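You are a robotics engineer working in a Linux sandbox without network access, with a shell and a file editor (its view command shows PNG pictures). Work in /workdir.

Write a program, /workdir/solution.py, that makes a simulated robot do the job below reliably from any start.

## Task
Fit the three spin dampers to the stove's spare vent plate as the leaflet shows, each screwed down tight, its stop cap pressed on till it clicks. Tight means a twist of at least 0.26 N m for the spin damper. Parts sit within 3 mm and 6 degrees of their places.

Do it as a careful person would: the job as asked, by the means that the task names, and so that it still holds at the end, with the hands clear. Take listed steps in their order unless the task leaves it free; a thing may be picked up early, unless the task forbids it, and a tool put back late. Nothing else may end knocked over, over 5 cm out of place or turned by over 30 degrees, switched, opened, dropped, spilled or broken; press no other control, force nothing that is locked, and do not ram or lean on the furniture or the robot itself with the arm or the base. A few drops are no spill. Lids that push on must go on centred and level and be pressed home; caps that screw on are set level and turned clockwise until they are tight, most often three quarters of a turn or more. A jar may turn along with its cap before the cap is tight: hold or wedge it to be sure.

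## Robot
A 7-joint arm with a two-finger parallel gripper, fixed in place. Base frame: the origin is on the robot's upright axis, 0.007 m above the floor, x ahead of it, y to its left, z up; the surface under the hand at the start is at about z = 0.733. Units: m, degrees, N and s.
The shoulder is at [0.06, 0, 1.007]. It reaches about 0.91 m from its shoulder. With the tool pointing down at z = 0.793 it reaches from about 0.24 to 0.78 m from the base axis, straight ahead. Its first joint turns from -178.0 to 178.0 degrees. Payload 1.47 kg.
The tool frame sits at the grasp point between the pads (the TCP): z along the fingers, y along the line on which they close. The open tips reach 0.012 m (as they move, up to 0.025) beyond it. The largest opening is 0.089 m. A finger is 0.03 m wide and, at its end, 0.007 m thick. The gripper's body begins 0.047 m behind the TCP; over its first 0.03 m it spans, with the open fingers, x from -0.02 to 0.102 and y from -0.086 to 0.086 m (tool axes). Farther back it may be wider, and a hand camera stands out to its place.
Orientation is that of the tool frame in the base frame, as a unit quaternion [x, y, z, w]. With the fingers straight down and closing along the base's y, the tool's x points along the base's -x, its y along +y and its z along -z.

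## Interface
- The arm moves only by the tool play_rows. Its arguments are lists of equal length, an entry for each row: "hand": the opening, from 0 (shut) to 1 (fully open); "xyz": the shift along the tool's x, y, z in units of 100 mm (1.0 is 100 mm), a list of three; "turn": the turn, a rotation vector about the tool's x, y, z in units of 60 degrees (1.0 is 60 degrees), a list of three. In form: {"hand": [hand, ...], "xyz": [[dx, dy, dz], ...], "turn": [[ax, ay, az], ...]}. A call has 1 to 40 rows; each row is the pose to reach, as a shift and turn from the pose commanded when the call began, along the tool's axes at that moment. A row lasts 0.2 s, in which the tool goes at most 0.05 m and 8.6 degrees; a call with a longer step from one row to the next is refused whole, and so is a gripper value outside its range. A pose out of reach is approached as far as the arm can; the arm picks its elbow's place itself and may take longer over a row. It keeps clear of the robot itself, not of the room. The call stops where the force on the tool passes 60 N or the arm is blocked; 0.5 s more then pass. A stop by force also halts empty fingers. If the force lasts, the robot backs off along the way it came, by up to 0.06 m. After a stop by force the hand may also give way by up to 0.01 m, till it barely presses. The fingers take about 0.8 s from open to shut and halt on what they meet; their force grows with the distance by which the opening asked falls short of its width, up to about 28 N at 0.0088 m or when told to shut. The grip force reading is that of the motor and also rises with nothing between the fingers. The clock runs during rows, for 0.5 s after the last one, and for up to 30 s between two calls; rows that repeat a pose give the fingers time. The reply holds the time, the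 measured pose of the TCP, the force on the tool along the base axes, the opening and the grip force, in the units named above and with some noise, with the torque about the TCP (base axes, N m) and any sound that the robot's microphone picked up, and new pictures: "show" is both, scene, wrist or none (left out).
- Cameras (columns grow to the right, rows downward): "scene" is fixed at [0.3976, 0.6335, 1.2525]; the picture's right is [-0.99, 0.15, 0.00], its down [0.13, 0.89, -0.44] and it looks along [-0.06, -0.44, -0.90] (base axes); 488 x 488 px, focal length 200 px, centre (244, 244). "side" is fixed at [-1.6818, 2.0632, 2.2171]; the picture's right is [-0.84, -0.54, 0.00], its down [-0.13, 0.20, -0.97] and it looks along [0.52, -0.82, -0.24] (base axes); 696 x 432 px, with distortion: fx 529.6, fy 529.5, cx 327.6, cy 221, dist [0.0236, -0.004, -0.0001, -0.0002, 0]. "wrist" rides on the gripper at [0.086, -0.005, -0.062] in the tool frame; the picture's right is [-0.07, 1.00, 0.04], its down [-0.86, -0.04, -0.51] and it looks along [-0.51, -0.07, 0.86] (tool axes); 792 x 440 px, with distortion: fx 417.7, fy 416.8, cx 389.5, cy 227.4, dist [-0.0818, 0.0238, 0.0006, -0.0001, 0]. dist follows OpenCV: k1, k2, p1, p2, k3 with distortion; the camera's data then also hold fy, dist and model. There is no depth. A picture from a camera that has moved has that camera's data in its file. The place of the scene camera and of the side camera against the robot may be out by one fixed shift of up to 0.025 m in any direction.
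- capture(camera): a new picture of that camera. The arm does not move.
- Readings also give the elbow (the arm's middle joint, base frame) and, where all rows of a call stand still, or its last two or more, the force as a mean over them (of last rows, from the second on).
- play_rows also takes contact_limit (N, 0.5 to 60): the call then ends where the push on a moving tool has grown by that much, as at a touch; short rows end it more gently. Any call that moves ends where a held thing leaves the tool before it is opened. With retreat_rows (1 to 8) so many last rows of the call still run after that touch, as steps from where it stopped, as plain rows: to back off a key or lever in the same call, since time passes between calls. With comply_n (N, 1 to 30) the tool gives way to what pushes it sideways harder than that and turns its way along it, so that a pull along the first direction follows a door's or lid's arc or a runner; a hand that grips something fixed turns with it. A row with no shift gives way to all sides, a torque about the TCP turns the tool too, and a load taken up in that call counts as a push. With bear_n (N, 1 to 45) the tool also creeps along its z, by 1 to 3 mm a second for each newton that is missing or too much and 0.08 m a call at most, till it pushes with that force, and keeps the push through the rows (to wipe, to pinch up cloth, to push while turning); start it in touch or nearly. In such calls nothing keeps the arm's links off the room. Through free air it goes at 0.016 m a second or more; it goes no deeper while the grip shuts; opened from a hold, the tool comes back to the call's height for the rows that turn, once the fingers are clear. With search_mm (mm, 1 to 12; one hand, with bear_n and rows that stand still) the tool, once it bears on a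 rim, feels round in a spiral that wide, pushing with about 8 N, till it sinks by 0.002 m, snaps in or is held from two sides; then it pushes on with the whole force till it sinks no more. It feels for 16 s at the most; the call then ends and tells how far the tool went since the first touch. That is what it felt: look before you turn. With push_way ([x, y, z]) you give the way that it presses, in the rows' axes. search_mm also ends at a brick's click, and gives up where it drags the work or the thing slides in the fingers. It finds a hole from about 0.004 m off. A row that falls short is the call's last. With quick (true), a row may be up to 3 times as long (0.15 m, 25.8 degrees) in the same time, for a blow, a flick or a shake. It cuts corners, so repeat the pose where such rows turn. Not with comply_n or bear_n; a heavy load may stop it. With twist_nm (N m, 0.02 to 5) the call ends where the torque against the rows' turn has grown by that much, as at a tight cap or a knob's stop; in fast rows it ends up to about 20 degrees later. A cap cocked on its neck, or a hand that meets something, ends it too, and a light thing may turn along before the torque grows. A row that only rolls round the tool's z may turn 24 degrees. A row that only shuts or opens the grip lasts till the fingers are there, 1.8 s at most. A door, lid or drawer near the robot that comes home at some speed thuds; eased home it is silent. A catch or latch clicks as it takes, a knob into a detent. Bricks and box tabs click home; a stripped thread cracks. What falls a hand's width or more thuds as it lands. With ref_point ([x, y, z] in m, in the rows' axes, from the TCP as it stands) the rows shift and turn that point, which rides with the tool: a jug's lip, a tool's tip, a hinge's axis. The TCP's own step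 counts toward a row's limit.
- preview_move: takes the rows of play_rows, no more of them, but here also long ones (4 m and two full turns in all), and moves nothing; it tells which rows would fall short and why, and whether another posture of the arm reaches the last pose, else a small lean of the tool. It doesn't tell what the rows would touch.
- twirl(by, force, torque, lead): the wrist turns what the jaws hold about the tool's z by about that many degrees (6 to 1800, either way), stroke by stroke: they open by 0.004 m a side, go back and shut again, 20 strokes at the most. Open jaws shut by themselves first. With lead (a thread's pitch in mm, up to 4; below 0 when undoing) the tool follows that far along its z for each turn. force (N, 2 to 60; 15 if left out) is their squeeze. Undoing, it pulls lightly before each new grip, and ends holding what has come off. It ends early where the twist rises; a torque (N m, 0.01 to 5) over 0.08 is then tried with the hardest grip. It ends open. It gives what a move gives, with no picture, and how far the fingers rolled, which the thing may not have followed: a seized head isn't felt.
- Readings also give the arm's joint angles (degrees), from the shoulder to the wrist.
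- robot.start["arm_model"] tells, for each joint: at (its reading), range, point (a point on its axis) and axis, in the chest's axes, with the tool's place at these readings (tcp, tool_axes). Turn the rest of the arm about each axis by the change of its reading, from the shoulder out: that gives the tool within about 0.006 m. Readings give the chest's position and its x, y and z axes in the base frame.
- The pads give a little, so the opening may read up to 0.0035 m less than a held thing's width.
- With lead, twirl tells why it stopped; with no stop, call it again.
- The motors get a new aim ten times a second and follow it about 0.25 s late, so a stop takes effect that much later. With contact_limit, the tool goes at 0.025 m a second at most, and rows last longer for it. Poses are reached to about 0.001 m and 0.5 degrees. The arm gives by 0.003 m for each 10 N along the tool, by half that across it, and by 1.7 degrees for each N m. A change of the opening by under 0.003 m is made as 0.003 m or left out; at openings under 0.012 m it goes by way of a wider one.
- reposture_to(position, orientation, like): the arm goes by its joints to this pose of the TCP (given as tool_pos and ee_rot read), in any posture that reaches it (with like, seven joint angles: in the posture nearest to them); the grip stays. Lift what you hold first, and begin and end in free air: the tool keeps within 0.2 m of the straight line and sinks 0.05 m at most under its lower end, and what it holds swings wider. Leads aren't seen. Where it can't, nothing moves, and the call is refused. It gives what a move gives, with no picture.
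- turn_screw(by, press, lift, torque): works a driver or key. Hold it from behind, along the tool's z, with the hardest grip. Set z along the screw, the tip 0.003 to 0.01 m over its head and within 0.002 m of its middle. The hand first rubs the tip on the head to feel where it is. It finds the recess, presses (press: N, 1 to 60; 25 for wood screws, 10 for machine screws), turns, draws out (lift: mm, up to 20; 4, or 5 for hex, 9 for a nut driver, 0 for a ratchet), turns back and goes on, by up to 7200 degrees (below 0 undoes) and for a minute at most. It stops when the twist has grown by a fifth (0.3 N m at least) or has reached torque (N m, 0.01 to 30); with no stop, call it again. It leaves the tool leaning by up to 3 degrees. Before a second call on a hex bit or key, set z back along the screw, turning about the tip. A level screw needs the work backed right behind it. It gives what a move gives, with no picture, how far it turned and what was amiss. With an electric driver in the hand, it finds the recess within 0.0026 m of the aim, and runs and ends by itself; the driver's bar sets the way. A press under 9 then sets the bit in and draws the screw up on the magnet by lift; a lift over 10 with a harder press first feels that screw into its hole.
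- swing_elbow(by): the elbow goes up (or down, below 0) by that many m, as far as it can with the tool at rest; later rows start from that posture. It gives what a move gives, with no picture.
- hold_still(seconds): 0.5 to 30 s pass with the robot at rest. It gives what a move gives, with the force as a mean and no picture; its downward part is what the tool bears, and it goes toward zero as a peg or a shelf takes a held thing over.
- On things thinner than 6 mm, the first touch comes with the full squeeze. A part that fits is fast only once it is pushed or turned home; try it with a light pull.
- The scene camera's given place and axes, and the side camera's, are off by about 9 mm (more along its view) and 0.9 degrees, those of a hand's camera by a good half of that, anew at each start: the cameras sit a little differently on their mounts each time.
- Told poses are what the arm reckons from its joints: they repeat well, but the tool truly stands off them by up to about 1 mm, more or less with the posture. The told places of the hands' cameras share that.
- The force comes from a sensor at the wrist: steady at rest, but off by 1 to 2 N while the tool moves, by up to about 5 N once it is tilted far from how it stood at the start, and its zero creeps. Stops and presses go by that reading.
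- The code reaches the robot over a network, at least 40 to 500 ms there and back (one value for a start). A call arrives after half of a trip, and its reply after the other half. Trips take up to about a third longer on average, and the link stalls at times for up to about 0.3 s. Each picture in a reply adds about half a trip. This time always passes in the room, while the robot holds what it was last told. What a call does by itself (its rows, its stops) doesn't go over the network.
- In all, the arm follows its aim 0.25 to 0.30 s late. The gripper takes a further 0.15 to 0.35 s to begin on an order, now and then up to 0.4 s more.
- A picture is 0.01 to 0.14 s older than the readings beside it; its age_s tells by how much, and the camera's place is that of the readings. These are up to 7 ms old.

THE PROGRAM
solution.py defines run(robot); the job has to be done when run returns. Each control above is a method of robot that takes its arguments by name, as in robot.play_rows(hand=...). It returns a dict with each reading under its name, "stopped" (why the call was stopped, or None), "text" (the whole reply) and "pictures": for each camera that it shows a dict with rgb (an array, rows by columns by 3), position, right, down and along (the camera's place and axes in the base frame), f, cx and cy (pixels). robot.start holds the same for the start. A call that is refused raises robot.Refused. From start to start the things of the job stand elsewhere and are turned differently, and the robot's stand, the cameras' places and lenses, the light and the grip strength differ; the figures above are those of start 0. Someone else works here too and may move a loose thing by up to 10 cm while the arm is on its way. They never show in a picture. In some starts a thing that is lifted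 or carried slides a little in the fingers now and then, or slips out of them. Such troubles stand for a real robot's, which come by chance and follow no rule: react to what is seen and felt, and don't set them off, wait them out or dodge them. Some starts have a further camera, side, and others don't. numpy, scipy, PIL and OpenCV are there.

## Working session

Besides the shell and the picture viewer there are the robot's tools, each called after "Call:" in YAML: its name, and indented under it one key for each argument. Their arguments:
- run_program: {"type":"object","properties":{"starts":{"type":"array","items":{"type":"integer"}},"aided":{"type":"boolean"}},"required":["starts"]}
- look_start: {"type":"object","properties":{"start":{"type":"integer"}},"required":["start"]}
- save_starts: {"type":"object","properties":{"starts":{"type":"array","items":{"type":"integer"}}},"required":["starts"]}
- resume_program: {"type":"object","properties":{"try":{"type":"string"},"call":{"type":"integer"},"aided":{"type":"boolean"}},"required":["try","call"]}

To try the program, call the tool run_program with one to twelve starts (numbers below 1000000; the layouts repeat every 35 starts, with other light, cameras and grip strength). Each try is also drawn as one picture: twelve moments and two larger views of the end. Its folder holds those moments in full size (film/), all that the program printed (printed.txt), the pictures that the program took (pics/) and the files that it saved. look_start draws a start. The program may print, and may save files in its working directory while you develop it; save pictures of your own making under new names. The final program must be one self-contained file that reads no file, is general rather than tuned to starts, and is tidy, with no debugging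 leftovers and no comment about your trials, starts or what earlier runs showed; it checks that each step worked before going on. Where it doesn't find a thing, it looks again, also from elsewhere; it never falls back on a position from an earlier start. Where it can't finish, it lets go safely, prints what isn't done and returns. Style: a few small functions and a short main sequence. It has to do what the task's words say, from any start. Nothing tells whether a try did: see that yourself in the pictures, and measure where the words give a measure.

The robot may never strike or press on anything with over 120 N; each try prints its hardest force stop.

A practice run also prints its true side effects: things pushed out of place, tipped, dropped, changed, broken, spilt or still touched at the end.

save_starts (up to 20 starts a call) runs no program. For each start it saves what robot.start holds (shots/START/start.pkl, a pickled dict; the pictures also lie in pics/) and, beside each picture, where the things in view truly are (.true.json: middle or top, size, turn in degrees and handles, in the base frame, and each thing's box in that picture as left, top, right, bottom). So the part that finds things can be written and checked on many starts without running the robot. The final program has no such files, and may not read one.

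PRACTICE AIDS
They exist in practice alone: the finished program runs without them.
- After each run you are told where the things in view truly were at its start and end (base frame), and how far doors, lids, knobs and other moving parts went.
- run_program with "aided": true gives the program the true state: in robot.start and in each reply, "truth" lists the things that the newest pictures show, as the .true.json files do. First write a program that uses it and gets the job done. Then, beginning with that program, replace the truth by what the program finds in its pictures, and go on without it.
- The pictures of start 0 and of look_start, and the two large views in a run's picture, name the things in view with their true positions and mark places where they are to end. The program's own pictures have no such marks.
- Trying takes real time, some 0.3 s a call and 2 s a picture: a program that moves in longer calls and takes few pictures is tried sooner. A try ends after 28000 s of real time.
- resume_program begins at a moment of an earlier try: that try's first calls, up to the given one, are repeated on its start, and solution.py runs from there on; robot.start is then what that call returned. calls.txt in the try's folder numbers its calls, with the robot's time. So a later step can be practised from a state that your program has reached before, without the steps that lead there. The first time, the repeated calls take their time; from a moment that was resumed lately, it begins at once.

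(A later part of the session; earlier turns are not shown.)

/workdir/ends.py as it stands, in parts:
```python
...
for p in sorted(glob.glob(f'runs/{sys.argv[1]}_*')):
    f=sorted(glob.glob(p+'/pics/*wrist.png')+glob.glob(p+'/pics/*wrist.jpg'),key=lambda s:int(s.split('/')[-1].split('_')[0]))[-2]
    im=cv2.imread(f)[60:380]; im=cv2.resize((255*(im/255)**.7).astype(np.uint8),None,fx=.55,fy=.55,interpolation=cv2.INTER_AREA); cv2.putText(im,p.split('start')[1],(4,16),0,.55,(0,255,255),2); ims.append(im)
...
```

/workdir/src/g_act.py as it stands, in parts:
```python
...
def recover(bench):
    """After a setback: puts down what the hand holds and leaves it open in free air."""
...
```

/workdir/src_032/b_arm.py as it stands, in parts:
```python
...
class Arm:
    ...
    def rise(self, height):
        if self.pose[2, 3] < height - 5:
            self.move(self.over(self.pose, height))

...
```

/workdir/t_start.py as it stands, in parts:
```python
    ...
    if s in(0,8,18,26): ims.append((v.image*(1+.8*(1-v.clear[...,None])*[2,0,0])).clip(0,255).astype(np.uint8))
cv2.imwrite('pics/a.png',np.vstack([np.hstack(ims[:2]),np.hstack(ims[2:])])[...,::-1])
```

Call:
run_program:
  starts: [1012,1013,1014,1015,1016,1017,1018,1019,1020,1021,1022,1023]

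```text
start 1012: the program ran to its end; ended at 1865 s after 846 calls; force stops 0; side effects: none; picture: runs/032_start1012/film.png
truly, at the start (base frame, m): vent plate middle [0.576, 0.358, 0.791], turned -51.0 degrees; spark screen middle [0.628, 0.078, 0.754], turned -41.0 degrees; brass collar middle [0.541, 0.13, 0.742], turned -56.0 degrees; spark screen middle [0.746, 0.166, 0.754], turned -36.0 degrees; brass collar middle [0.425, 0.343, 0.754], turned 39.0 degrees; spark screen middle [0.716, -0.004, 0.754], turned 111.0 degrees; brass collar middle [0.505, 0.301, 0.754], turned -119.0 degrees; spin damper middle [0.31, 0.491, 0.765], turned -8.0 degrees; stop cap middle [0.519, 0.215, 0.757], turned -128.0 degrees; spin damper middle [0.415, 0.589, 0.765], turned 142.0 degrees; stop cap middle [0.492, 0.251, 0.757], turned -45.0 degrees; spin damper middle [0.272, 0.616, 0.761], turned 39.0 degrees; stop cap middle [0.468, 0.215, 0.746], turned 17.0 degrees
truly, at the end (base frame, m): vent plate middle [0.579, 0.36, 0.791], turned -51.0 degrees; spark screen middle [0.579, 0.36, 0.78], turned -48.0 degrees; spark screen middle [0.515, 0.441, 0.78], turned -53.0 degrees; spark screen middle [0.644, 0.28, 0.78], turned -168.0 degrees; spin damper middle [0.643, 0.28, 0.797], turned 0.0 degrees; stop cap middle [0.643, 0.28, 0.833], turned -46.0 degrees; spin damper middle [0.515, 0.441, 0.797], turned -132.0 degrees; stop cap middle [0.515, 0.441, 0.833], turned -104.0 degrees; spin damper middle [0.579, 0.36, 0.797], turned -141.0 degrees; stop cap middle [0.579, 0.36, 0.833], turned -92.0 degrees; damper parts board middle [0.557, 0.334, 0.743], turned -51.0 degrees; damper leaflet middle [0.754, 0.497, 0.87], turned -45.0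 degrees
truly, parts that move: brown mailer left outer wall turns from 90 (shut) to 0 (open) degrees: -0 at the start, -0 to -0 on the way, -0 at the end; brown mailer left front ear turns from 90 (shut) to 0 (open) degrees: -0 at the start, -0 to -0 on the way, -0 at the end; brown mailer left inner wall turns from 90 (shut) to 0 (open) degrees: -0 at the start, -0 to -0 on the way, -0 at the end; brown mailer front wall turns from 90 (shut) to 0 (open) degrees: 0 at the start, 0 to 0 on the way, 0 at the end; brown mailer left back ear turns from 90 (shut) to 0 (open) degrees: 0 at the start, 0 to 0 on the way, 0 at the end
Done: damper 1 is tight at 0.38 N m and its cap has clicked on.
Done: damper 2 is tight at 0.52 N m and its cap has clicked on.
Done: damper 3 is tight at 0.65 N m and its cap has clicked on.

start 1013: the program ran to its end; ended at 2119 s after 981 calls; force stops 0; side effects: none; picture: runs/032_start1013/film.png
truly, at the start (base frame, m): vent plate middle [0.45, 0.385, 0.806], turned -51.0 degrees; spark screen middle [0.485, 0.157, 0.766], turned 107.0 degrees; spark screen middle [0.569, 0.085, 0.766], turned -175.0 degrees; brass collar middle [0.427, 0.242, 0.766], turned -24.0 degrees; spark screen middle [0.652, 0.155, 0.766], turned 34.0 degrees; spin damper middle [0.142, 0.519, 0.778], turned 118.0 degrees; stop cap middle [0.362, 0.256, 0.77], turned 91.0 degrees; spin damper middle [0.281, 0.576, 0.778], turned 119.0 degrees; spin damper middle [0.172, 0.693, 0.773], turned 69.0 degrees; damper parts board middle [0.403, 0.359, 0.755], turned -50.0 degrees
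truly, at the end (base frame, m): vent plate middle [0.452, 0.387, 0.806], turned -51.0 degrees; spark screen middle [0.521, 0.302, 0.794], turned 168.0 degrees; spark screen middle [0.383, 0.472, 0.794], turned 126.0 degrees; spark screen middle [0.452, 0.387, 0.794], turned 158.0 degrees; spin damper middle [0.521, 0.301, 0.812], turned 180.0 degrees; stop cap middle [0.383, 0.472, 0.85], turned 117.0 degrees; spin damper middle [0.383, 0.472, 0.812], turned -37.0 degrees; stop cap middle [0.452, 0.387, 0.85], turned 17.0 degrees; spin damper middle [0.452, 0.387, 0.812], turned 101.0 degrees; stop cap middle [0.521, 0.301, 0.85], turned -101.0 degrees; damper parts board middle [0.404, 0.36, 0.755], turned -50.0 degrees; damper leaflet middle [0.623, 0.524, 0.882], turned -64.0 degrees
truly, parts that move: brown mailer front wall turns from 90 (shut) to 0 (open) degrees: 0 at the start, 0 to 0 on the way, 0 at the end; brown mailer right outer wall turns from 90 (shut) to 0 (open) degrees: -0 at the start, -0 to -0 on the way, -0 at the end; brown mailer back wall turns from 90 (shut) to 0 (open) degrees: -0 at the start, -0 to -0 on the way, -0 at the end; brown mailer left outer wall turns from 90 (shut) to 0 (open) degrees: -0 at the start, -0 to -0 on the way, -0 at the end; brown mailer left inner wall turns from 90 (shut) to 0 (open) degrees: -0 at the start, -0 to -0 on the way, -0 at the end
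Setback: the fingers did not get the spark screen.
Setback: the part slipped out of the fingers.
Done: damper 1 is tight at 0.47 N m and its cap has clicked on.
Done: damper 2 is tight at 0.49 N m and its cap has clicked on.
Done: damper 3 is tight at 0.42 N m and its cap has clicked on.

start 1014: the program ran to its end; ended at 5649 s after 2781 calls; force stops 0; side effects: dp stop2 on the floor; picture: runs/032_start1014/film.png
truly, at the start (base frame, m): vent plate middle [0.424, 0.368, 0.794], turned -48.0 degrees; spark screen middle [0.527, 0.034, 0.752], turned 128.0 degrees; spark screen middle [0.622, 0.174, 0.754], turned -9.0 degrees; brass collar middle [0.304, 0.325, 0.753], turned -109.0 degrees; spark screen middle [0.699, 0.111, 0.754], turned -38.0 degrees; brass collar middle [0.418, 0.181, 0.753], turned 100.0 degrees; spin damper middle [0.199, 0.425, 0.766], turned -155.0 degrees; spin damper middle [0.265, 0.551, 0.766], turned 125.0 degrees; stop cap middle [0.362, 0.271, 0.757], turned 33.0 degrees; spin damper middle [0.185, 0.616, 0.766], turned -138.0 degrees; stop cap middle [0.459, 0.133, 0.757], turned -142.0 degrees; damper parts board middle [0.408, 0.337, 0.742], turned -46.0 degrees
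truly, at the end (base frame, m): vent plate middle [0.424, 0.369, 0.794], turned -49.0 degrees; spark screen middle [0.498, 0.286, 0.782], turned -61.0 degrees; spark screen middle [0.351, 0.453, 0.782], turned -59.0 degrees; spark screen middle [0.425, 0.369, 0.782], turned 67.0 degrees; spin damper middle [0.424, 0.369, 0.801], turned -67.0 degrees; stop cap middle [0.261, 0.275, 0.746], turned 29.0 degrees; spin damper middle [0.498, 0.285, 0.801], turned 100.0 degrees; stop cap middle [0.35, 0.454, 0.839], turned 38.0 degrees; spin damper middle [0.35, 0.454, 0.801], turned 65.0 degrees; damper parts board middle [0.409, 0.337, 0.742], turned -46.0 degrees; damper leaflet middle [0.561, 0.584, 0.869], turned -47.0 degrees
truly, parts that move: brown mailer front wall turns from 90 (shut) to 0 (open) degrees: 0 at the start, 0 to 0 on the way, 0 at the end; brown mailer left front ear turns from 90 (shut) to 0 (open) degrees: -0 at the start, -0 to -0 on the way, -0 at the end; brown mailer left outer wall turns from 90 (shut) to 0 (open) degrees: -0 at the start, -0 to -0 on the way, -0 at the end; brown mailer left inner wall turns from 90 (shut) to 0 (open) degrees: 0 at the start, 0 to 0 on the way, 0 at the end
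Setback: the part slipped out of the fingers.
Setback: there is no room to grip a stop cap.
Setback: there is no room to grip a stop cap.
Setback: a stop cap is not where it seemed to be.
Setback: a stop cap is not where it seemed to be.
Setback: no loose stop cap is to be seen.
Setback: there is no room to grip a stop cap.
Setback: there is no room to grip a stop cap.
Setback: there is no room to grip a stop cap.
Not done: one stud's stop cap and all that goes over it, because there is no room to grip a stop cap.
Setback: a stop cap is not where it seemed to be.
Setback: no loose stop cap is to be seen.
Setback: no loose stop cap is to be seen.
Setback: a stop cap is not where it seemed to be.
Setback: no loose stop cap is to be seen.
Setback: there is no room to grip a stop cap.
Setback: a stop cap is not where it seemed to be.
Setback: no loose stop cap is to be seen.
Not done: one stud's stop cap and all that goes over it, because no loose stop cap is to be seen.
Done: damper 1 is tight at 0.46 N m and its cap has clicked on.

start 1015: the program ran to its end; ended at 2123 s after 978 calls; force stops 0; side effects: none; picture: runs/032_start1015/film.png
truly, at the start (base frame, m): vent plate middle [0.597, 0.336, 0.786], turned -53.0 degrees; spark screen middle [0.658, 0.098, 0.75], turned 48.0 degrees; spark screen middle [0.748, 0.178, 0.75], turned -86.0 degrees; brass collar middle [0.48, 0.248, 0.738], turned -16.0 degrees; spark screen middle [0.824, 0.104, 0.75], turned -117.0 degrees; brass collar middle [0.467, 0.295, 0.75], turned -114.0 degrees; spin damper middle [0.317, 0.408, 0.756], turned 95.0 degrees; spin damper middle [0.397, 0.608, 0.761], turned -135.0 degrees; stop cap middle [0.508, 0.279, 0.753], turned -124.0 degrees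; spin damper middle [0.25, 0.576, 0.758], turned 66.0 degrees; stop cap middle [0.508, 0.195, 0.741], turned 12.0 degrees
truly, at the end (base frame, m): vent plate middle [0.6, 0.337, 0.786], turned -53.0 degrees; spin damper middle [0.6, 0.337, 0.792], turned 104.0 degrees; stop cap middle [0.66, 0.257, 0.828], turned 141.0 degrees; spin damper middle [0.541, 0.418, 0.792], turned -37.0 degrees; stop cap middle [0.541, 0.418, 0.826], turned -88.0 degrees; spin damper middle [0.66, 0.257, 0.792], turned 5.0 degrees; stop cap middle [0.6, 0.337, 0.826], turned 103.0 degrees; damper parts board middle [0.567, 0.333, 0.739], turned -48.0 degrees; damper leaflet middle [0.833, 0.437, 0.866], turned -45.0 degrees
Setback: the part slipped out of the fingers.
Setback: the part slipped out of the fingers.
Done: damper 1 is tight at 0.79 N m and its cap has clicked on.
Done: damper 2 is tight at 0.52 N m and its cap has clicked on.
Done: damper 3 is tight at 0.55 N m and its cap has clicked on.

start 1016: the program ran to its end; ended at 2078 s after 906 calls; force stops 0; side effects: none; picture: runs/032_start1016/film.png
truly, at the start (base frame, m): vent plate middle [0.484, 0.387, 0.788], turned -58.0 degrees; spark screen middle [0.583, 0.146, 0.752], turned -101.0 degrees; brass collar middle [0.31, 0.441, 0.751], turned 24.0 degrees; spark screen middle [0.657, 0.226, 0.752], turned 159.0 degrees; brass collar middle [0.423, 0.29, 0.751], turned -18.0 degrees; spark screen middle [0.701, -0.02, 0.741], turned -157.0 degrees; brass collar middle [0.446, 0.253, 0.751], turned 142.0 degrees; spin damper middle [0.174, 0.486, 0.759], turned -180.0 degrees; stop cap middle [0.373, 0.376, 0.755], turned 104.0 degrees; spin damper middle [0.345, 0.566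, 0.763], turned -105.0 degrees; stop cap middle [0.292, 0.324, 0.743], turned -57.0 degrees; spin damper middle [0.277, 0.65, 0.763], turned -34.0 degrees; stop cap middle [0.487, 0.18, 0.755], turned -159.0 degrees; damper parts board middle [0.466, 0.354, 0.741], turned -49.0 degrees
truly, at the end (base frame, m): vent plate middle [0.487, 0.388, 0.788], turned -58.0 degrees; spark screen middle [0.54, 0.302, 0.777], turned 22.0 degrees; spin damper middle [0.487, 0.388, 0.794], turned -107.0 degrees; stop cap middle [0.433, 0.475, 0.829], turned -6.0 degrees; spin damper middle [0.54, 0.301, 0.794], turned 121.0 degrees; stop cap middle [0.487, 0.388, 0.829], turned -7.0 degrees; spin damper middle [0.433, 0.475, 0.794], turned 84.0 degrees; stop cap middle [0.54, 0.301, 0.829], turned -28.0 degrees; damper parts board middle [0.467, 0.354, 0.741], turned -49.0 degrees; damper leaflet middle [0.703, 0.513, 0.868], turned -56.0 degrees
truly, parts that move: brown mailer front wall turns from 90 (shut) to 0 (open) degrees: 0 at the start, 0 to 0 on the way, 0 at the end; brown mailer right inner wall turns from 90 (shut) to 0 (open) degrees: 0 at the start, 0 to 0 on the way, 0 at the end; brown mailer right outer wall turns from 90 (shut) to 0 (open) degrees: -0 at the start, -0 to -0 on the way, -0 at the end; brown mailer right front ear turns from 90 (shut) to 0 (open) degrees: -0 at the start, -0 to -0 on the way, -0 at the end; brown mailer left outer wall turns from 90 (shut) to 0 (open) degrees: -0 at the start, -0 to -0 on the way, -0 at the end; brown mailer left inner wall turns from 90 (shut) to 0 (open) degrees: 0 at the start, 0 to 0 on the way, 0 at the end; brown mailer left front ear turns from 90 (shut) to 0 (open) degrees: -0 at the start, -0 to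 -0 on the way, -0 at the end
Done: damper 1 is tight at 0.46 N m and its cap has clicked on.
Done: damper 2 is tight at 0.39 N m and its cap has clicked on.
Done: damper 3 is tight at 0.61 N m and its cap has clicked on.

start 1017: the program ran to its end; ended at 2096 s after 859 calls; force stops 0; side effects: none; picture: runs/032_start1017/film.png
truly, at the start (base frame, m): vent plate middle [0.516, 0.44, 0.796], turned -48.0 degrees; spark screen middle [0.626, 0.107, 0.756], turned 106.0 degrees; brass collar middle [0.167, 0.648, 0.744], turned 74.0 degrees; spark screen middle [0.673, 0.269, 0.756], turned -110.0 degrees; brass collar middle [0.35, 0.39, 0.744], turned -10.0 degrees; spark screen middle [0.746, 0.155, 0.756], turned 15.0 degrees; brass collar middle [0.438, 0.364, 0.755], turned 57.0 degrees; spin damper middle [0.207, 0.527, 0.763], turned 36.0 degrees; stop cap middle [0.394, 0.372, 0.759], turned -173.0 degrees; spin damper middle [0.366, 0.611, 0.767], turned 118.0 degrees; stop cap middle [0.462, 0.299, 0.759], turned 45.0 degrees; spin damper middle [0.271, 0.684, 0.767], turned 132.0 degrees; stop cap middle [0.409, 0.309, 0.747], turned 62.0 degrees
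truly, at the end (base frame, m): vent plate middle [0.518, 0.442, 0.796], turned -48.0 degrees; spark screen middle [0.518, 0.442, 0.783], turned -163.0 degrees; spark screen middle [0.593, 0.357, 0.783], turned 121.0 degrees; spin damper middle [0.518, 0.442, 0.803], turned -90.0 degrees; stop cap middle [0.444, 0.526, 0.841], turned 122.0 degrees; spin damper middle [0.593, 0.357, 0.803], turned -10.0 degrees; stop cap middle [0.518, 0.442, 0.841], turned 153.0 degrees; spin damper middle [0.444, 0.526, 0.803], turned -140.0 degrees; stop cap middle [0.593, 0.357, 0.841], turned 130.0 degrees; damper parts board middle [0.489, 0.416, 0.744], turned -48.0 degrees; damper leaflet middle [0.714, 0.604, 0.871], turned -51.0 degrees
truly, parts that move: brown mailer front wall turns from 90 (shut) to 0 (open) degrees: 0 at the start, 0 to 0 on the way, 0 at the end; brown mailer right front ear turns from 90 (shut) to 0 (open) degrees: -0 at the start, -0 to -0 on the way, -0 at the end; brown mailer right inner wall turns from 90 (shut) to 0 (open) degrees: 0 at the start, 0 to 0 on the way, 0 at the end; brown mailer right outer wall turns from 90 (shut) to 0 (open) degrees: -0 at the start, -0 to -0 on the way, -0 at the end; brown mailer back wall turns from 90 (shut) to 0 (open) degrees: -0 at the start, -0 to -0 on the way, -0 at the end
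Done: damper 1 is tight at 0.44 N m and its cap has clicked on.
Done: damper 2 is tight at 0.46 N m and its cap has clicked on.
Done: damper 3 is tight at 0.46 N m and its cap has clicked on.

start 1018: the program ran to its end; ended at 5543 s after 2469 calls; force stops 0; side effects: none; picture: runs/032_start1018/film.png
truly, at the start (base frame, m): vent plate middle [0.412, 0.546, 0.785], turned -38.0 degrees; spark screen middle [0.556, 0.278, 0.749], turned -87.0 degrees; brass collar middle [0.401, 0.335, 0.737], turned -129.0 degrees; spark screen middle [0.662, 0.395, 0.749], turned -141.0 degrees; brass collar middle [0.316, 0.496, 0.749], turned -57.0 degrees; spark screen middle [0.676, 0.289, 0.749], turned -118.0 degrees; brass collar middle [0.39, 0.373, 0.749], turned 60.0 degrees; spin damper middle [0.172, 0.606, 0.76], turned 159.0 degrees; stop cap middle [0.314, 0.39, 0.741], turned 78.0 degrees; spin damper middle [0.15, 0.816, 0.757], turned 84.0 degrees; stop cap middle [0.269, 0.512, 0.752], turned -8.0 degrees; spin damper middle [0.081, 0.683, 0.76], turned 76.0 degrees; stop cap middle [0.476, 0.372, 0.752], turned -52.0 degrees; damper parts board middle [0.4, 0.507, 0.738], turned -40.0 degrees
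truly, at the end (base frame, m): vent plate middle [0.631, 0.317, 0.786], turned 10.0 degrees; brass collar middle [0.401, 0.335, 0.737], turned -129.0 degrees; spark screen middle [0.699, 0.258, 0.749], turned -144.0 degrees; brass collar middle [0.391, 0.372, 0.749], turned 21.0 degrees; spin damper middle [0.532, 0.3, 0.792], turned -40.0 degrees; spin damper middle [0.151, 0.816, 0.757], turned 85.0 degrees; stop cap middle [0.532, 0.301, 0.826], turned 64.0 degrees; spin damper middle [0.086, 0.683, 0.76], turned 75.0 degrees; stop cap middle [0.476, 0.384, 0.752], turned -55.0 degrees; damper parts board middle [0.404, 0.506, 0.738], turned -40.0 degrees; damper leaflet middle [0.644, 0.684, 0.865], turned -32.0 degrees
truly, parts that move: brown mailer left front ear turns from 90 (shut) to 0 (open) degrees: -0 at the start, -0 to -0 on the way, -0 at the end; brown mailer front wall turns from 90 (shut) to 0 (open) degrees: 0 at the start, 0 to 0 on the way, 0 at the end; brown mailer left outer wall turns from 90 (shut) to 0 (open) degrees: -0 at the start, -0 to -0 on the way, -0 at the end; brown mailer left back ear turns from 90 (shut) to 0 (open) degrees: 0 at the start, 0 to 0 on the way, 0 at the end; brown mailer back wall turns from 90 (shut) to 0 (open) degrees: -0 at the start, -0 to -0 on the way, -0 at the end; brown mailer left inner wall turns from 90 (shut) to 0 (open) degrees: -0 at the start, -0 to -0 on the way, -0 at the end; brown mailer lid turns from 90 (shut) to 0 (open) degrees: -0 at the start, -0 to -0 on the way, -0 at the end
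Setback: the part slipped out of the fingers.
Setback: the part slipped out of the fingers.
Setback: a spark screen is not where it seemed to be.
Setback: the hand met something on its way.
Setback: the hand met something on its way.
Setback: a spark screen is not where it seemed to be.
Setback: the hand met something on its way.
Setback: a spark screen is not where it seemed to be.
Setback: there is no room to grip a spark screen.
Setback: there is no room to grip a spark screen.
Not done: one stud's spark screen and all that goes over it, because there is no room to grip a spark screen.
Setback: there is no room to grip a spark screen.
Setback: the hand met something on its way.
Setback: there is no room to grip a spark screen.
Setback: a spark screen is not where it seemed to be.
Setback: there is no room to grip a spark screen.
Setback: a spark screen is not where it seemed to be.
Setback: no loose spark screen is to be seen.
Setback: there is no room to grip a spark screen.
Not done: one stud's spark screen and all that goes over it, because there is no room to grip a spark screen.
Setback: the part slipped out of the fingers.
Setback: the plate is not where it was.
Done: damper 1 is tight at 0.42 N m and its cap has clicked on.

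start 1019: the program ran to its end; ended at 1874 s after 898 calls; force stops 0; side effects: none; picture: runs/032_start1019/film.png
truly, at the start (base frame, m): vent plate middle [0.38, 0.486, 0.8], turned -39.0 degrees; spark screen middle [0.487, 0.239, 0.761], turned 116.0 degrees; brass collar middle [0.416, 0.234, 0.749], turned -114.0 degrees; spark screen middle [0.573, 0.33, 0.761], turned 32.0 degrees; spark screen middle [0.654, 0.242, 0.761], turned 43.0 degrees; brass collar middle [0.327, 0.352, 0.76], turned -146.0 degrees; spin damper middle [0.054, 0.559, 0.772], turned 160.0 degrees; stop cap middle [0.319, 0.425, 0.764], turned 67.0 degrees; spin damper middle [0.211, 0.647, 0.772], turned -50.0 degrees; spin damper middle [0.062, 0.716, 0.768], turned 14.0 degrees; stop cap middle [0.459, 0.299, 0.764], turned 126.0 degrees
truly, at the end (base frame, m): vent plate middle [0.382, 0.487, 0.8], turned -39.0 degrees; spark screen middle [0.467, 0.418, 0.788], turned -173.0 degrees; spark screen middle [0.298, 0.556, 0.788], turned -77.0 degrees; spark screen middle [0.383, 0.487, 0.788], turned 169.0 degrees; spin damper middle [0.467, 0.418, 0.807], turned 13.0 degrees; stop cap middle [0.467, 0.418, 0.844], turned -36.0 degrees; spin damper middle [0.297, 0.556, 0.807], turned -26.0 degrees; stop cap middle [0.382, 0.487, 0.844], turned -32.0 degrees; spin damper middle [0.382, 0.487, 0.807], turned -157.0 degrees; stop cap middle [0.297, 0.556, 0.844], turned 112.0 degrees; damper parts board middle [0.356, 0.456, 0.749], turned -39.0 degrees; damper leaflet middle [0.456, 0.741, 0.876], turned -37.0 degrees
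truly, parts that move: brown mailer front wall turns from 90 (shut) to 0 (open) degrees: 0 at the start, 0 to 0 on the way, 0 at the end; brown mailer left front ear turns from 90 (shut) to 0 (open) degrees: -0 at the start, -0 to -0 on the way, -0 at the end; brown mailer right inner wall turns from 90 (shut) to 0 (open) degrees: 0 at the start, 0 to 0 on the way, 0 at the end; brown mailer right outer wall turns from 90 (shut) to 0 (open) degrees: -0 at the start, -0 to -0 on the way, -0 at the end; brown mailer back wall turns from 90 (shut) to 0 (open) degrees: -0 at the start, -0 to -0 on the way, -0 at the end; brown mailer right front ear turns from 90 (shut) to 0 (open) degrees: -0 at the start, -0 to -0 on the way, -0 at the end; brown mailer left inner wall turns from 90 (shut) to 0 (open) degrees: -0 at the start, -0 to -0 on the way, -0 at the end; brown mailer left outer wall turns from 90 (shut) to 0 (open) degrees: -0 at the start, -0 to -0 on the way, -0 at the end
Setback: the spin damper has been moved.
Done: damper 1 is tight at 0.43 N m and its cap has clicked on.
Done: damper 2 is tight at 0.45 N m and its cap has clicked on.
Done: damper 3 is tight at 0.37 N m and its cap has clicked on.

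start 1020: the program ran to its end; ended at 2101 s after 903 calls; force stops 0; side effects: none; picture: runs/032_start1020/film.png
truly, at the start (base frame, m): vent plate middle [0.481, 0.458, 0.803], turned -50.0 degrees; spark screen middle [0.582, 0.15, 0.766], turned -118.0 degrees; spark screen middle [0.63, 0.283, 0.766], turned -148.0 degrees; brass collar middle [0.338, 0.367, 0.759], turned 24.0 degrees; spark screen middle [0.727, 0.231, 0.766], turned -8.0 degrees; brass collar middle [0.344, 0.404, 0.766], turned 130.0 degrees; spin damper middle [0.185, 0.507, 0.773], turned -22.0 degrees; stop cap middle [0.436, 0.305, 0.769], turned 35.0 degrees; spin damper middle [0.333, 0.606, 0.777], turned 120.0 degrees; stop cap middle [0.42, 0.282, 0.758], turned -13.0 degrees; spin damper middle [0.22, 0.693, 0.777], turned 134.0 degrees; stop cap middle [0.502, 0.278, 0.769], turned -113.0 degrees; damper parts board middle [0.449, 0.424, 0.755], turned -46.0 degrees
truly, at the end (base frame, m): vent plate middle [0.482, 0.458, 0.803], turned -51.0 degrees; spark screen middle [0.546, 0.38, 0.791], turned -42.0 degrees; spark screen middle [0.417, 0.536, 0.791], turned -94.0 degrees; spark screen middle [0.483, 0.458, 0.791], turned -47.0 degrees; spin damper middle [0.482, 0.458, 0.809], turned -36.0 degrees; stop cap middle [0.547, 0.38, 0.844], turned 98.0 degrees; spin damper middle [0.418, 0.537, 0.809], turned 64.0 degrees; stop cap middle [0.482, 0.458, 0.844], turned -84.0 degrees; spin damper middle [0.547, 0.38, 0.809], turned -75.0 degrees; stop cap middle [0.418, 0.537, 0.844], turned -134.0 degrees; damper parts board middle [0.449, 0.424, 0.755], turned -46.0 degrees; damper leaflet middle [0.62, 0.677, 0.882], turned -40.0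 degrees
truly, parts that move: brown mailer left outer wall turns from 90 (shut) to 0 (open) degrees: -0 at the start, -0 to -0 on the way, -0 at the end; brown mailer front wall turns from 90 (shut) to 0 (open) degrees: 0 at the start, 0 to 0 on the way, 0 at the end; brown mailer left inner wall turns from 90 (shut) to 0 (open) degrees: -0 at the start, -0 to -0 on the way, -0 at the end
Done: damper 1 is tight at 0.49 N m and its cap has clicked on.
Done: damper 2 is tight at 0.67 N m and its cap has clicked on.
Done: damper 3 is tight at 0.37 N m and its cap has clicked on.

start 1021: the program ran to its end; ended at 2488 s after 951 calls; force stops 0; side effects: none; picture: runs/032_start1021/film.png
truly, at the start (base frame, m): vent plate middle [0.549, 0.401, 0.792], turned -60.0 degrees; spark screen middle [0.578, 0.16, 0.755], turned -42.0 degrees; brass collar middle [0.279, 0.736, 0.744], turned -144.0 degrees; spark screen middle [0.707, 0.239, 0.755], turned -134.0 degrees; brass collar middle [0.373, 0.429, 0.755], turned 28.0 degrees; spark screen middle [0.703, 0.075, 0.755], turned -153.0 degrees; brass collar middle [0.483, 0.342, 0.755], turned 41.0 degrees; spin damper middle [0.304, 0.544, 0.766], turned -140.0 degrees; stop cap middle [0.467, 0.317, 0.758], turned 143.0 degrees; spin damper middle [0.4, 0.605, 0.766], turned 116.0 degrees; stop cap middle [0.501, 0.266, 0.758], turned 87.0 degrees; spin damper middle [0.225, 0.66, 0.766], turned -35.0 degrees; stop cap middle [0.371, 0.365, 0.747], turned -152.0 degrees; damper parts board middle [0.514, 0.403, 0.744], turned -50.0 degrees
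truly, at the end (base frame, m): vent plate middle [0.552, 0.402, 0.792], turned -60.0 degrees; spark screen middle [0.602, 0.314, 0.781], turned 68.0 degrees; spark screen middle [0.552, 0.402, 0.781], turned -88.0 degrees; spin damper middle [0.603, 0.314, 0.798], turned -21.0 degrees; stop cap middle [0.501, 0.491, 0.833], turned 140.0 degrees; spin damper middle [0.501, 0.491, 0.798], turned 117.0 degrees; stop cap middle [0.603, 0.314, 0.833], turned -148.0 degrees; spin damper middle [0.552, 0.402, 0.798], turned 78.0 degrees; stop cap middle [0.552, 0.402, 0.833], turned -69.0 degrees; damper parts board middle [0.515, 0.404, 0.744], turned -50.0 degrees; damper leaflet middle [0.694, 0.649, 0.871], turned -49.0 degrees
truly, parts that move: brown mailer front wall turns from 90 (shut) to 0 (open) degrees: 0 at the start, 0 to 0 on the way, 0 at the end; brown mailer left front ear turns from 90 (shut) to 0 (open) degrees: -0 at the start, -0 to -0 on the way, -0 at the end; brown mailer left outer wall turns from 90 (shut) to 0 (open) degrees: -0 at the start, -0 to -0 on the way, -0 at the end; brown mailer right inner wall turns from 90 (shut) to 0 (open) degrees: 0 at the start, 0 to 0 on the way, 0 at the end; brown mailer right outer wall turns from 90 (shut) to 0 (open) degrees: -0 at the start, -0 to -0 on the way, -0 at the end; brown mailer left inner wall turns from 90 (shut) to 0 (open) degrees: 0 at the start, 0 to 0 on the way, 0 at the end; brown mailer back wall turns from 90 (shut) to 0 (open) degrees: -0 at the start, -0 to -0 on the way, -0 at the end; brown mailer lid turns from 90 (shut) to 0 (open) degrees: -0 at the start, -0 to -0 on the way, -0 at the end
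Setback: the part slipped out of the fingers.
Done: damper 1 is tight at 0.47 N m and its cap has clicked on.
Done: damper 2 is tight at 0.49 N m and its cap has clicked on.
Done: damper 3 is tight at 0.47 N m and its cap has clicked on.

start 1022: the program ran to its end; ended at 2009 s after 917 calls; force stops 0; side effects: none; picture: runs/032_start1022/film.png
truly, at the start (base frame, m): vent plate middle [0.597, 0.414, 0.806], turned -50.0 degrees; spark screen middle [0.713, 0.108, 0.765], turned 98.0 degrees; brass collar middle [0.368, 0.384, 0.753], turned 161.0 degrees; spark screen middle [0.656, 0.18, 0.765], turned 105.0 degrees; brass collar middle [0.49, 0.332, 0.765], turned -61.0 degrees; spark screen middle [0.817, 0.147, 0.765], turned -99.0 degrees; brass collar middle [0.52, 0.315, 0.765], turned -135.0 degrees; spin damper middle [0.317, 0.495, 0.777], turned -128.0 degrees; stop cap middle [0.451, 0.338, 0.757], turned 108.0 degrees; spin damper middle [0.452, 0.594, 0.777], turned 141.0 degrees; stop cap middle [0.5, 0.36, 0.769], turned -129.0 degrees; spin damper middle [0.342, 0.655, 0.777], turned 25.0 degrees; stop cap middle [0.59, 0.259, 0.769], turned 115.0 degrees
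truly, at the end (base frame, m): vent plate middle [0.599, 0.414, 0.806], turned -51.0 degrees; spark screen middle [0.67, 0.326, 0.793], turned 156.0 degrees; spark screen middle [0.527, 0.501, 0.793], turned 174.0 degrees; spark screen middle [0.599, 0.414, 0.793], turned 46.0 degrees; spin damper middle [0.599, 0.414, 0.812], turned -3.0 degrees; stop cap middle [0.599, 0.414, 0.851], turned 178.0 degrees; spin damper middle [0.527, 0.501, 0.812], turned 37.0 degrees; stop cap middle [0.527, 0.501, 0.851], turned -141.0 degrees; spin damper middle [0.67, 0.327, 0.812], turned 168.0 degrees; stop cap middle [0.67, 0.327, 0.851], turned -133.0 degrees; damper parts board middle [0.563, 0.396, 0.754], turned -45.0 degrees; damper leaflet middle [0.679, 0.652, 0.88], turned -40.0 degrees
truly, parts that move: brown mailer right outer wall turns from 90 (shut) to 0 (open) degrees: -0 at the start, -0 to -0 on the way, -0 at the end; brown mailer front wall turns from 90 (shut) to 0 (open) degrees: 0 at the start, 0 to 0 on the way, 0 at the end; brown mailer right inner wall turns from 90 (shut) to 0 (open) degrees: 0 at the start, 0 to 0 on the way, 0 at the end; brown mailer back wall turns from 90 (shut) to 0 (open) degrees: -0 at the start, -0 to -0 on the way, -0 at the end; brown mailer lid turns from 90 (shut) to 0 (open) degrees: -0 at the start, -0 to -0 on the way, -0 at the end; brown mailer left front ear turns from 90 (shut) to 0 (open) degrees: -0 at the start, -0 to -0 on the way, -0 at the end; brown mailer left outer wall turns from 90 (shut) to 0 (open) degrees: -0 at the start, -0 to -0 on the way, -0 at the end; brown mailer left inner wall turns from 90 (shut) to 0 (open) degrees: 0 at the start, 0 to 0 on the way, 0 at the end
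Done: damper 1 is tight at 0.43 N m and its cap has clicked on.
Done: damper 2 is tight at 0.48 N m and its cap has clicked on.
Done: damper 3 is tight at 0.46 N m and its cap has clicked on.

start 1023: the program ran to its end; ended at 2186 s after 961 calls; force stops 0; side effects: none; picture: runs/032_start1023/film.png
truly, at the start (base frame, m): vent plate middle [0.472, 0.477, 0.796], turned -49.0 degrees; spark screen middle [0.563, 0.121, 0.76], turned -172.0 degrees; brass collar middle [0.225, 0.508, 0.751], turned -51.0 degrees; spark screen middle [0.481, 0.204, 0.757], turned 180.0 degrees; brass collar middle [0.355, 0.452, 0.76], turned -178.0 degrees; brass collar middle [0.41, 0.325, 0.76], turned -150.0 degrees; spin damper middle [0.146, 0.641, 0.771], turned -140.0 degrees; stop cap middle [0.323, 0.427, 0.763], turned -106.0 degrees; spin damper middle [0.338, 0.65, 0.771], turned 115.0 degrees; stop cap middle [0.391, 0.346, 0.763], turned 158.0 degrees; spin damper middle [0.184, 0.763, 0.766], turned -34.0 degrees
truly, at the end (base frame, m): vent plate middle [0.473, 0.477, 0.796], turned -49.0 degrees; spark screen middle [0.474, 0.478, 0.785], turned 4.0 degrees; spark screen middle [0.538, 0.402, 0.785], turned -74.0 degrees; spin damper middle [0.538, 0.402, 0.802], turned -105.0 degrees; stop cap middle [0.409, 0.553, 0.836], turned -169.0 degrees; spin damper middle [0.409, 0.553, 0.802], turned -57.0 degrees; stop cap middle [0.538, 0.402, 0.836], turned -115.0 degrees; spin damper middle [0.473, 0.477, 0.802], turned -5.0 degrees; stop cap middle [0.473, 0.477, 0.836], turned -118.0 degrees; damper parts board middle [0.428, 0.456, 0.749], turned -50.0 degrees; damper leaflet middle [0.568, 0.741, 0.876], turned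 -45.0 degrees
truly, parts that move: brown mailer front wall turns from 90 (shut) to 0 (open) degrees: 0 at the start, 0 to 0 on the way, 0 at the end; brown mailer back wall turns from 90 (shut) to 0 (open) degrees: -0 at the start, -0 to -0 on the way, -0 at the end; brown mailer right outer wall turns from 90 (shut) to 0 (open) degrees: -0 at the start, -0 to -0 on the way, -0 at the end; brown mailer right inner wall turns from 90 (shut) to 0 (open) degrees: 0 at the start, 0 to 0 on the way, 0 at the end; brown mailer left outer wall turns from 90 (shut) to 0 (open) degrees: -0 at the start, -0 to -0 on the way, -0 at the end; brown mailer left inner wall turns from 90 (shut) to 0 (open) degrees: 0 at the start, 0 to 0 on the way, 0 at the end; brown mailer left front ear turns from 90 (shut) to 0 (open) degrees: -0 at the start, -0 to -0 on the way, -0 at the end
Done: damper 1 is tight at 0.48 N m and its cap has clicked on.
Done: damper 2 is tight at 0.66 N m and its cap has clicked on.
Done: damper 3 is tight at 0.61 N m and its cap has clicked on.
```

```bash
cd /workdir
cat > sh2.py <<'E'
import cv2,glob,sys,json,numpy as np
# sh2.py RUN_start N1 N2 ... (or a:b:step over picture list) -> pics/a.png
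p='runs/'+sys.argv[1]; F={int(f.split('/')[-1].split('_')[0]):f for f in glob.glob(p+'/pics/*wrist.png')}; K=sorted(F); sel=[]
for a in sys.argv[2:]:
    if ':' in a: a=list(map(int,a.split(':'))); sel+=[k for k in K if a[0]<=k<=a[1]][::a[2] if len(a)>2 else 1]
    else: sel.append(min(K,key=lambda k:abs(k-int(a))))
nc=2 if len(sel)<=4 else 3 if len(sel)<=9 else 4; w=1200//nc; ims=[]
for k in sel:
    im=cv2.imread(F[k]); im=cv2.resize((255*(im/255)**.7).astype(np.uint8),(w,w*440//792),interpolation=cv2.INTER_AREA); cv2.putText(im,str(k),(4,16),0,.55,(0,0,255),2); ims.append(im)
while len(ims)%nc: ims.append(ims[0]*0)
cv2.imwrite('pics/a.png',np.vstack([np.hstack(ims[i:i+nc]) for i in range(0,len(ims),nc)]))
E
for s in 1014 1015 1018; do echo $s; ls runs/032_start$s/pics | grep wrist.png | sed 's/_wrist.png//' | sort -n | awk -v s=$s '(s==1018 && $1<330)||(s!=1018 && $1>760 && $1<1030)' | tr '\n' ' '; echo; ls runs/032_start$s/pics | wc -l; done; cat runs/032_start1018/pics/$(ls runs/032_start1018/pics | grep json | tail -1) | tr -d ' \n' | cut -c1-500
```

```text
1014
764 766 768 774 789 791 793 795 797 799 801 803 806 808 811 815 817 819 823 825 827 831 833 835 839 841 843 847 849 851 855 857 859 863 865 868 872 874 876 880 882 884 888 890 892 896 898 900 904 906 908 914 922 930 932 934 946 948 950 953 955 957 961 963 965 969 971 973 977 979 981 986 988 990 994 996 998 1002 1004 1006 1010 1012 1014 1018 1020 1022 1026 1028 
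1788
1015
765 767 769 884 886 888 891 893 895 897 899 902 904 906 912 920 927 929 931 944 946 948 951 953 955 961 969 976 978 980 989 991 993 997 999 1001 1007 1015 1022 1024 1026 
348
1018
000 001 003 006 008 011 015 017 020 026 028 032 034 036 039 041 045 048 050 058 075 077 080 082 084 088 090 093 097 100 102 109 118 138 140 142 144 146 150 152 154 159 161 163 168 170 172 177 179 181 186 188 190 195 197 199 204 206 208 212 215 217 222 228 233 237 239 241 248 250 252 254 256 260 262 264 268 270 272 277 279 281 285 287 289 294 296 298 302 304 307 311 313 315 319 322 324 329 
1570
{"position":[0.7044,0.4189,0.9313],"right":[0.8884,0.2384,0.3922],"down":[0.0664,-0.9123,0.404],"along":[0.4542,-0.3329,-0.8264],"f":393.3,"cx":381.3,"cy":224.3,"fy":392.6,"dist":[-0.1518,0.0269,0.0001,0.0008,0],"model":"radial","age_s":0.035}
```

```bash
cd /workdir && python sh2.py 032_start1015 953 961 969 978 991 1024 && cp pics/a.png pics/b.png; sed -n '915,950p' runs/032_start1015/calls.txt | awk '{printf "%s:%d:%s ",$1,$2,substr($4,1,4)}'; python sh2.py 032_start1018 90 100 109 118 140 142 152 161 179 197 206 215 222 228 239 252
```

```text
915:2013:repo 916:2013:capt 917:2015:play 918:2018:repo 919:2019:play 920:2023:play 921:2025:play 922:2026:play 923:2027:play 924:2030:repo 925:2030:capt 926:2033:repo 927:2033:capt 928:2036:repo 929:2036:capt 930:2042:repo 931:2043:play 932:2043:capt 933:2046:repo 934:2046:capt 935:2049:repo 936:2049:capt 937:2052:play 938:2053:play 939:2056:repo 940:2057:play 941:2060:play 942:2060:capt 943:2062:play 944:2065:play 945:2066:play 946:2068:play 947:2069:play 948:2071:repo 949:2072:play 950:2073:capt 
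```

View /workdir/pics/b.png

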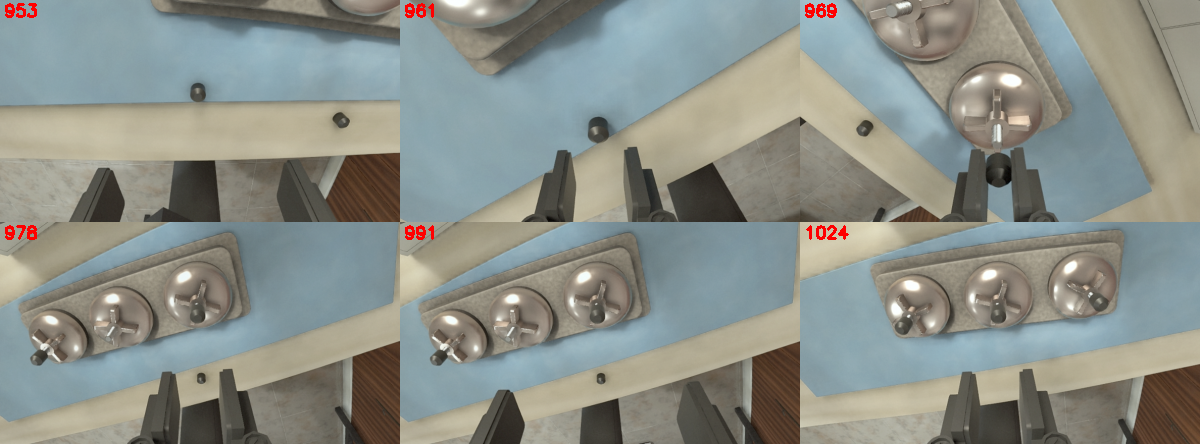

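View /workdir/pics/a.png

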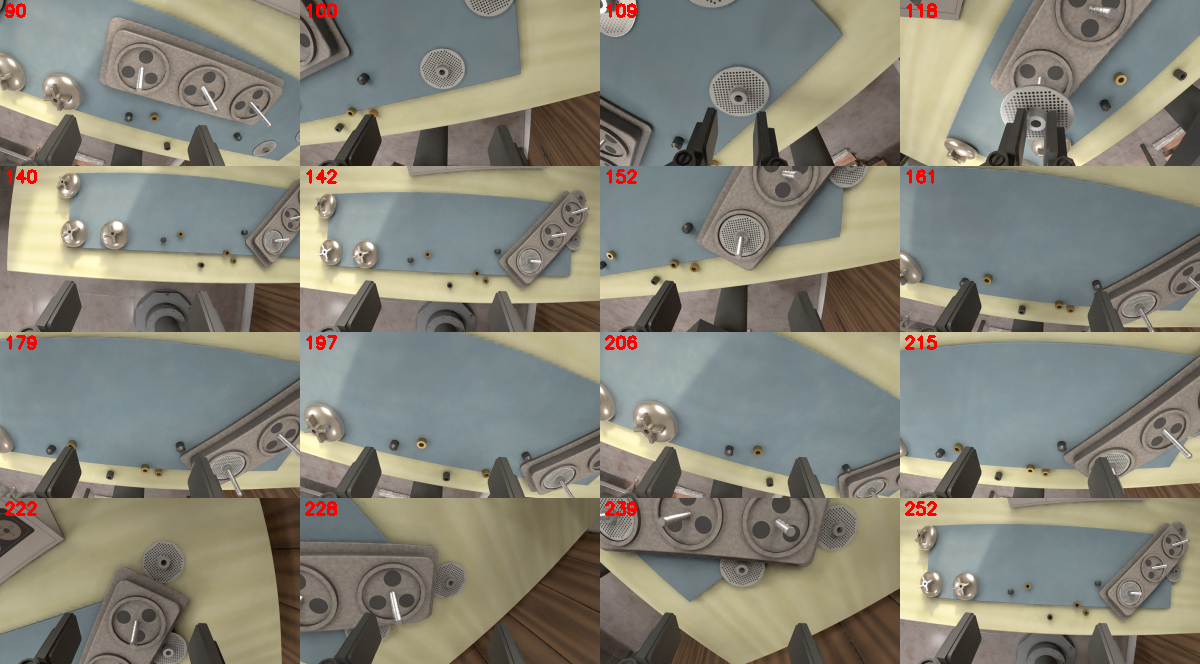

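```bash
cd /workdir
sed -n '895,978p' runs/032_start1015/calls.txt | awk '{printf "%s%.0f ",substr($4,1,1),$2-p; p=$2}'; python sh2.py 032_start1014 806 808 811 817 825 833 906 914 922 932 948 963 971 979 988 996
```

```text
p1981 p3 c0 p2 p2 p1 p2 p1 r3 p1 c0 p4 p2 p2 p2 p1 r2 c0 r3 c0 r3 c0 p2 r3 p1 p4 p2 p2 p1 r3 c0 r3 c0 r3 c0 r6 p1 c0 r3 c0 r3 c0 p3 p1 r3 p1 p3 c0 p2 p3 p1 p2 p1 r2 p1 c0 p3 p1 p1 p2 p1 r2 c0 r3 c0 r3 c0 p2 r3 p1 p4 p3 p3 p3 p2 p2 p1 r3 c0 r3 c0 r3 c0 r3 
```

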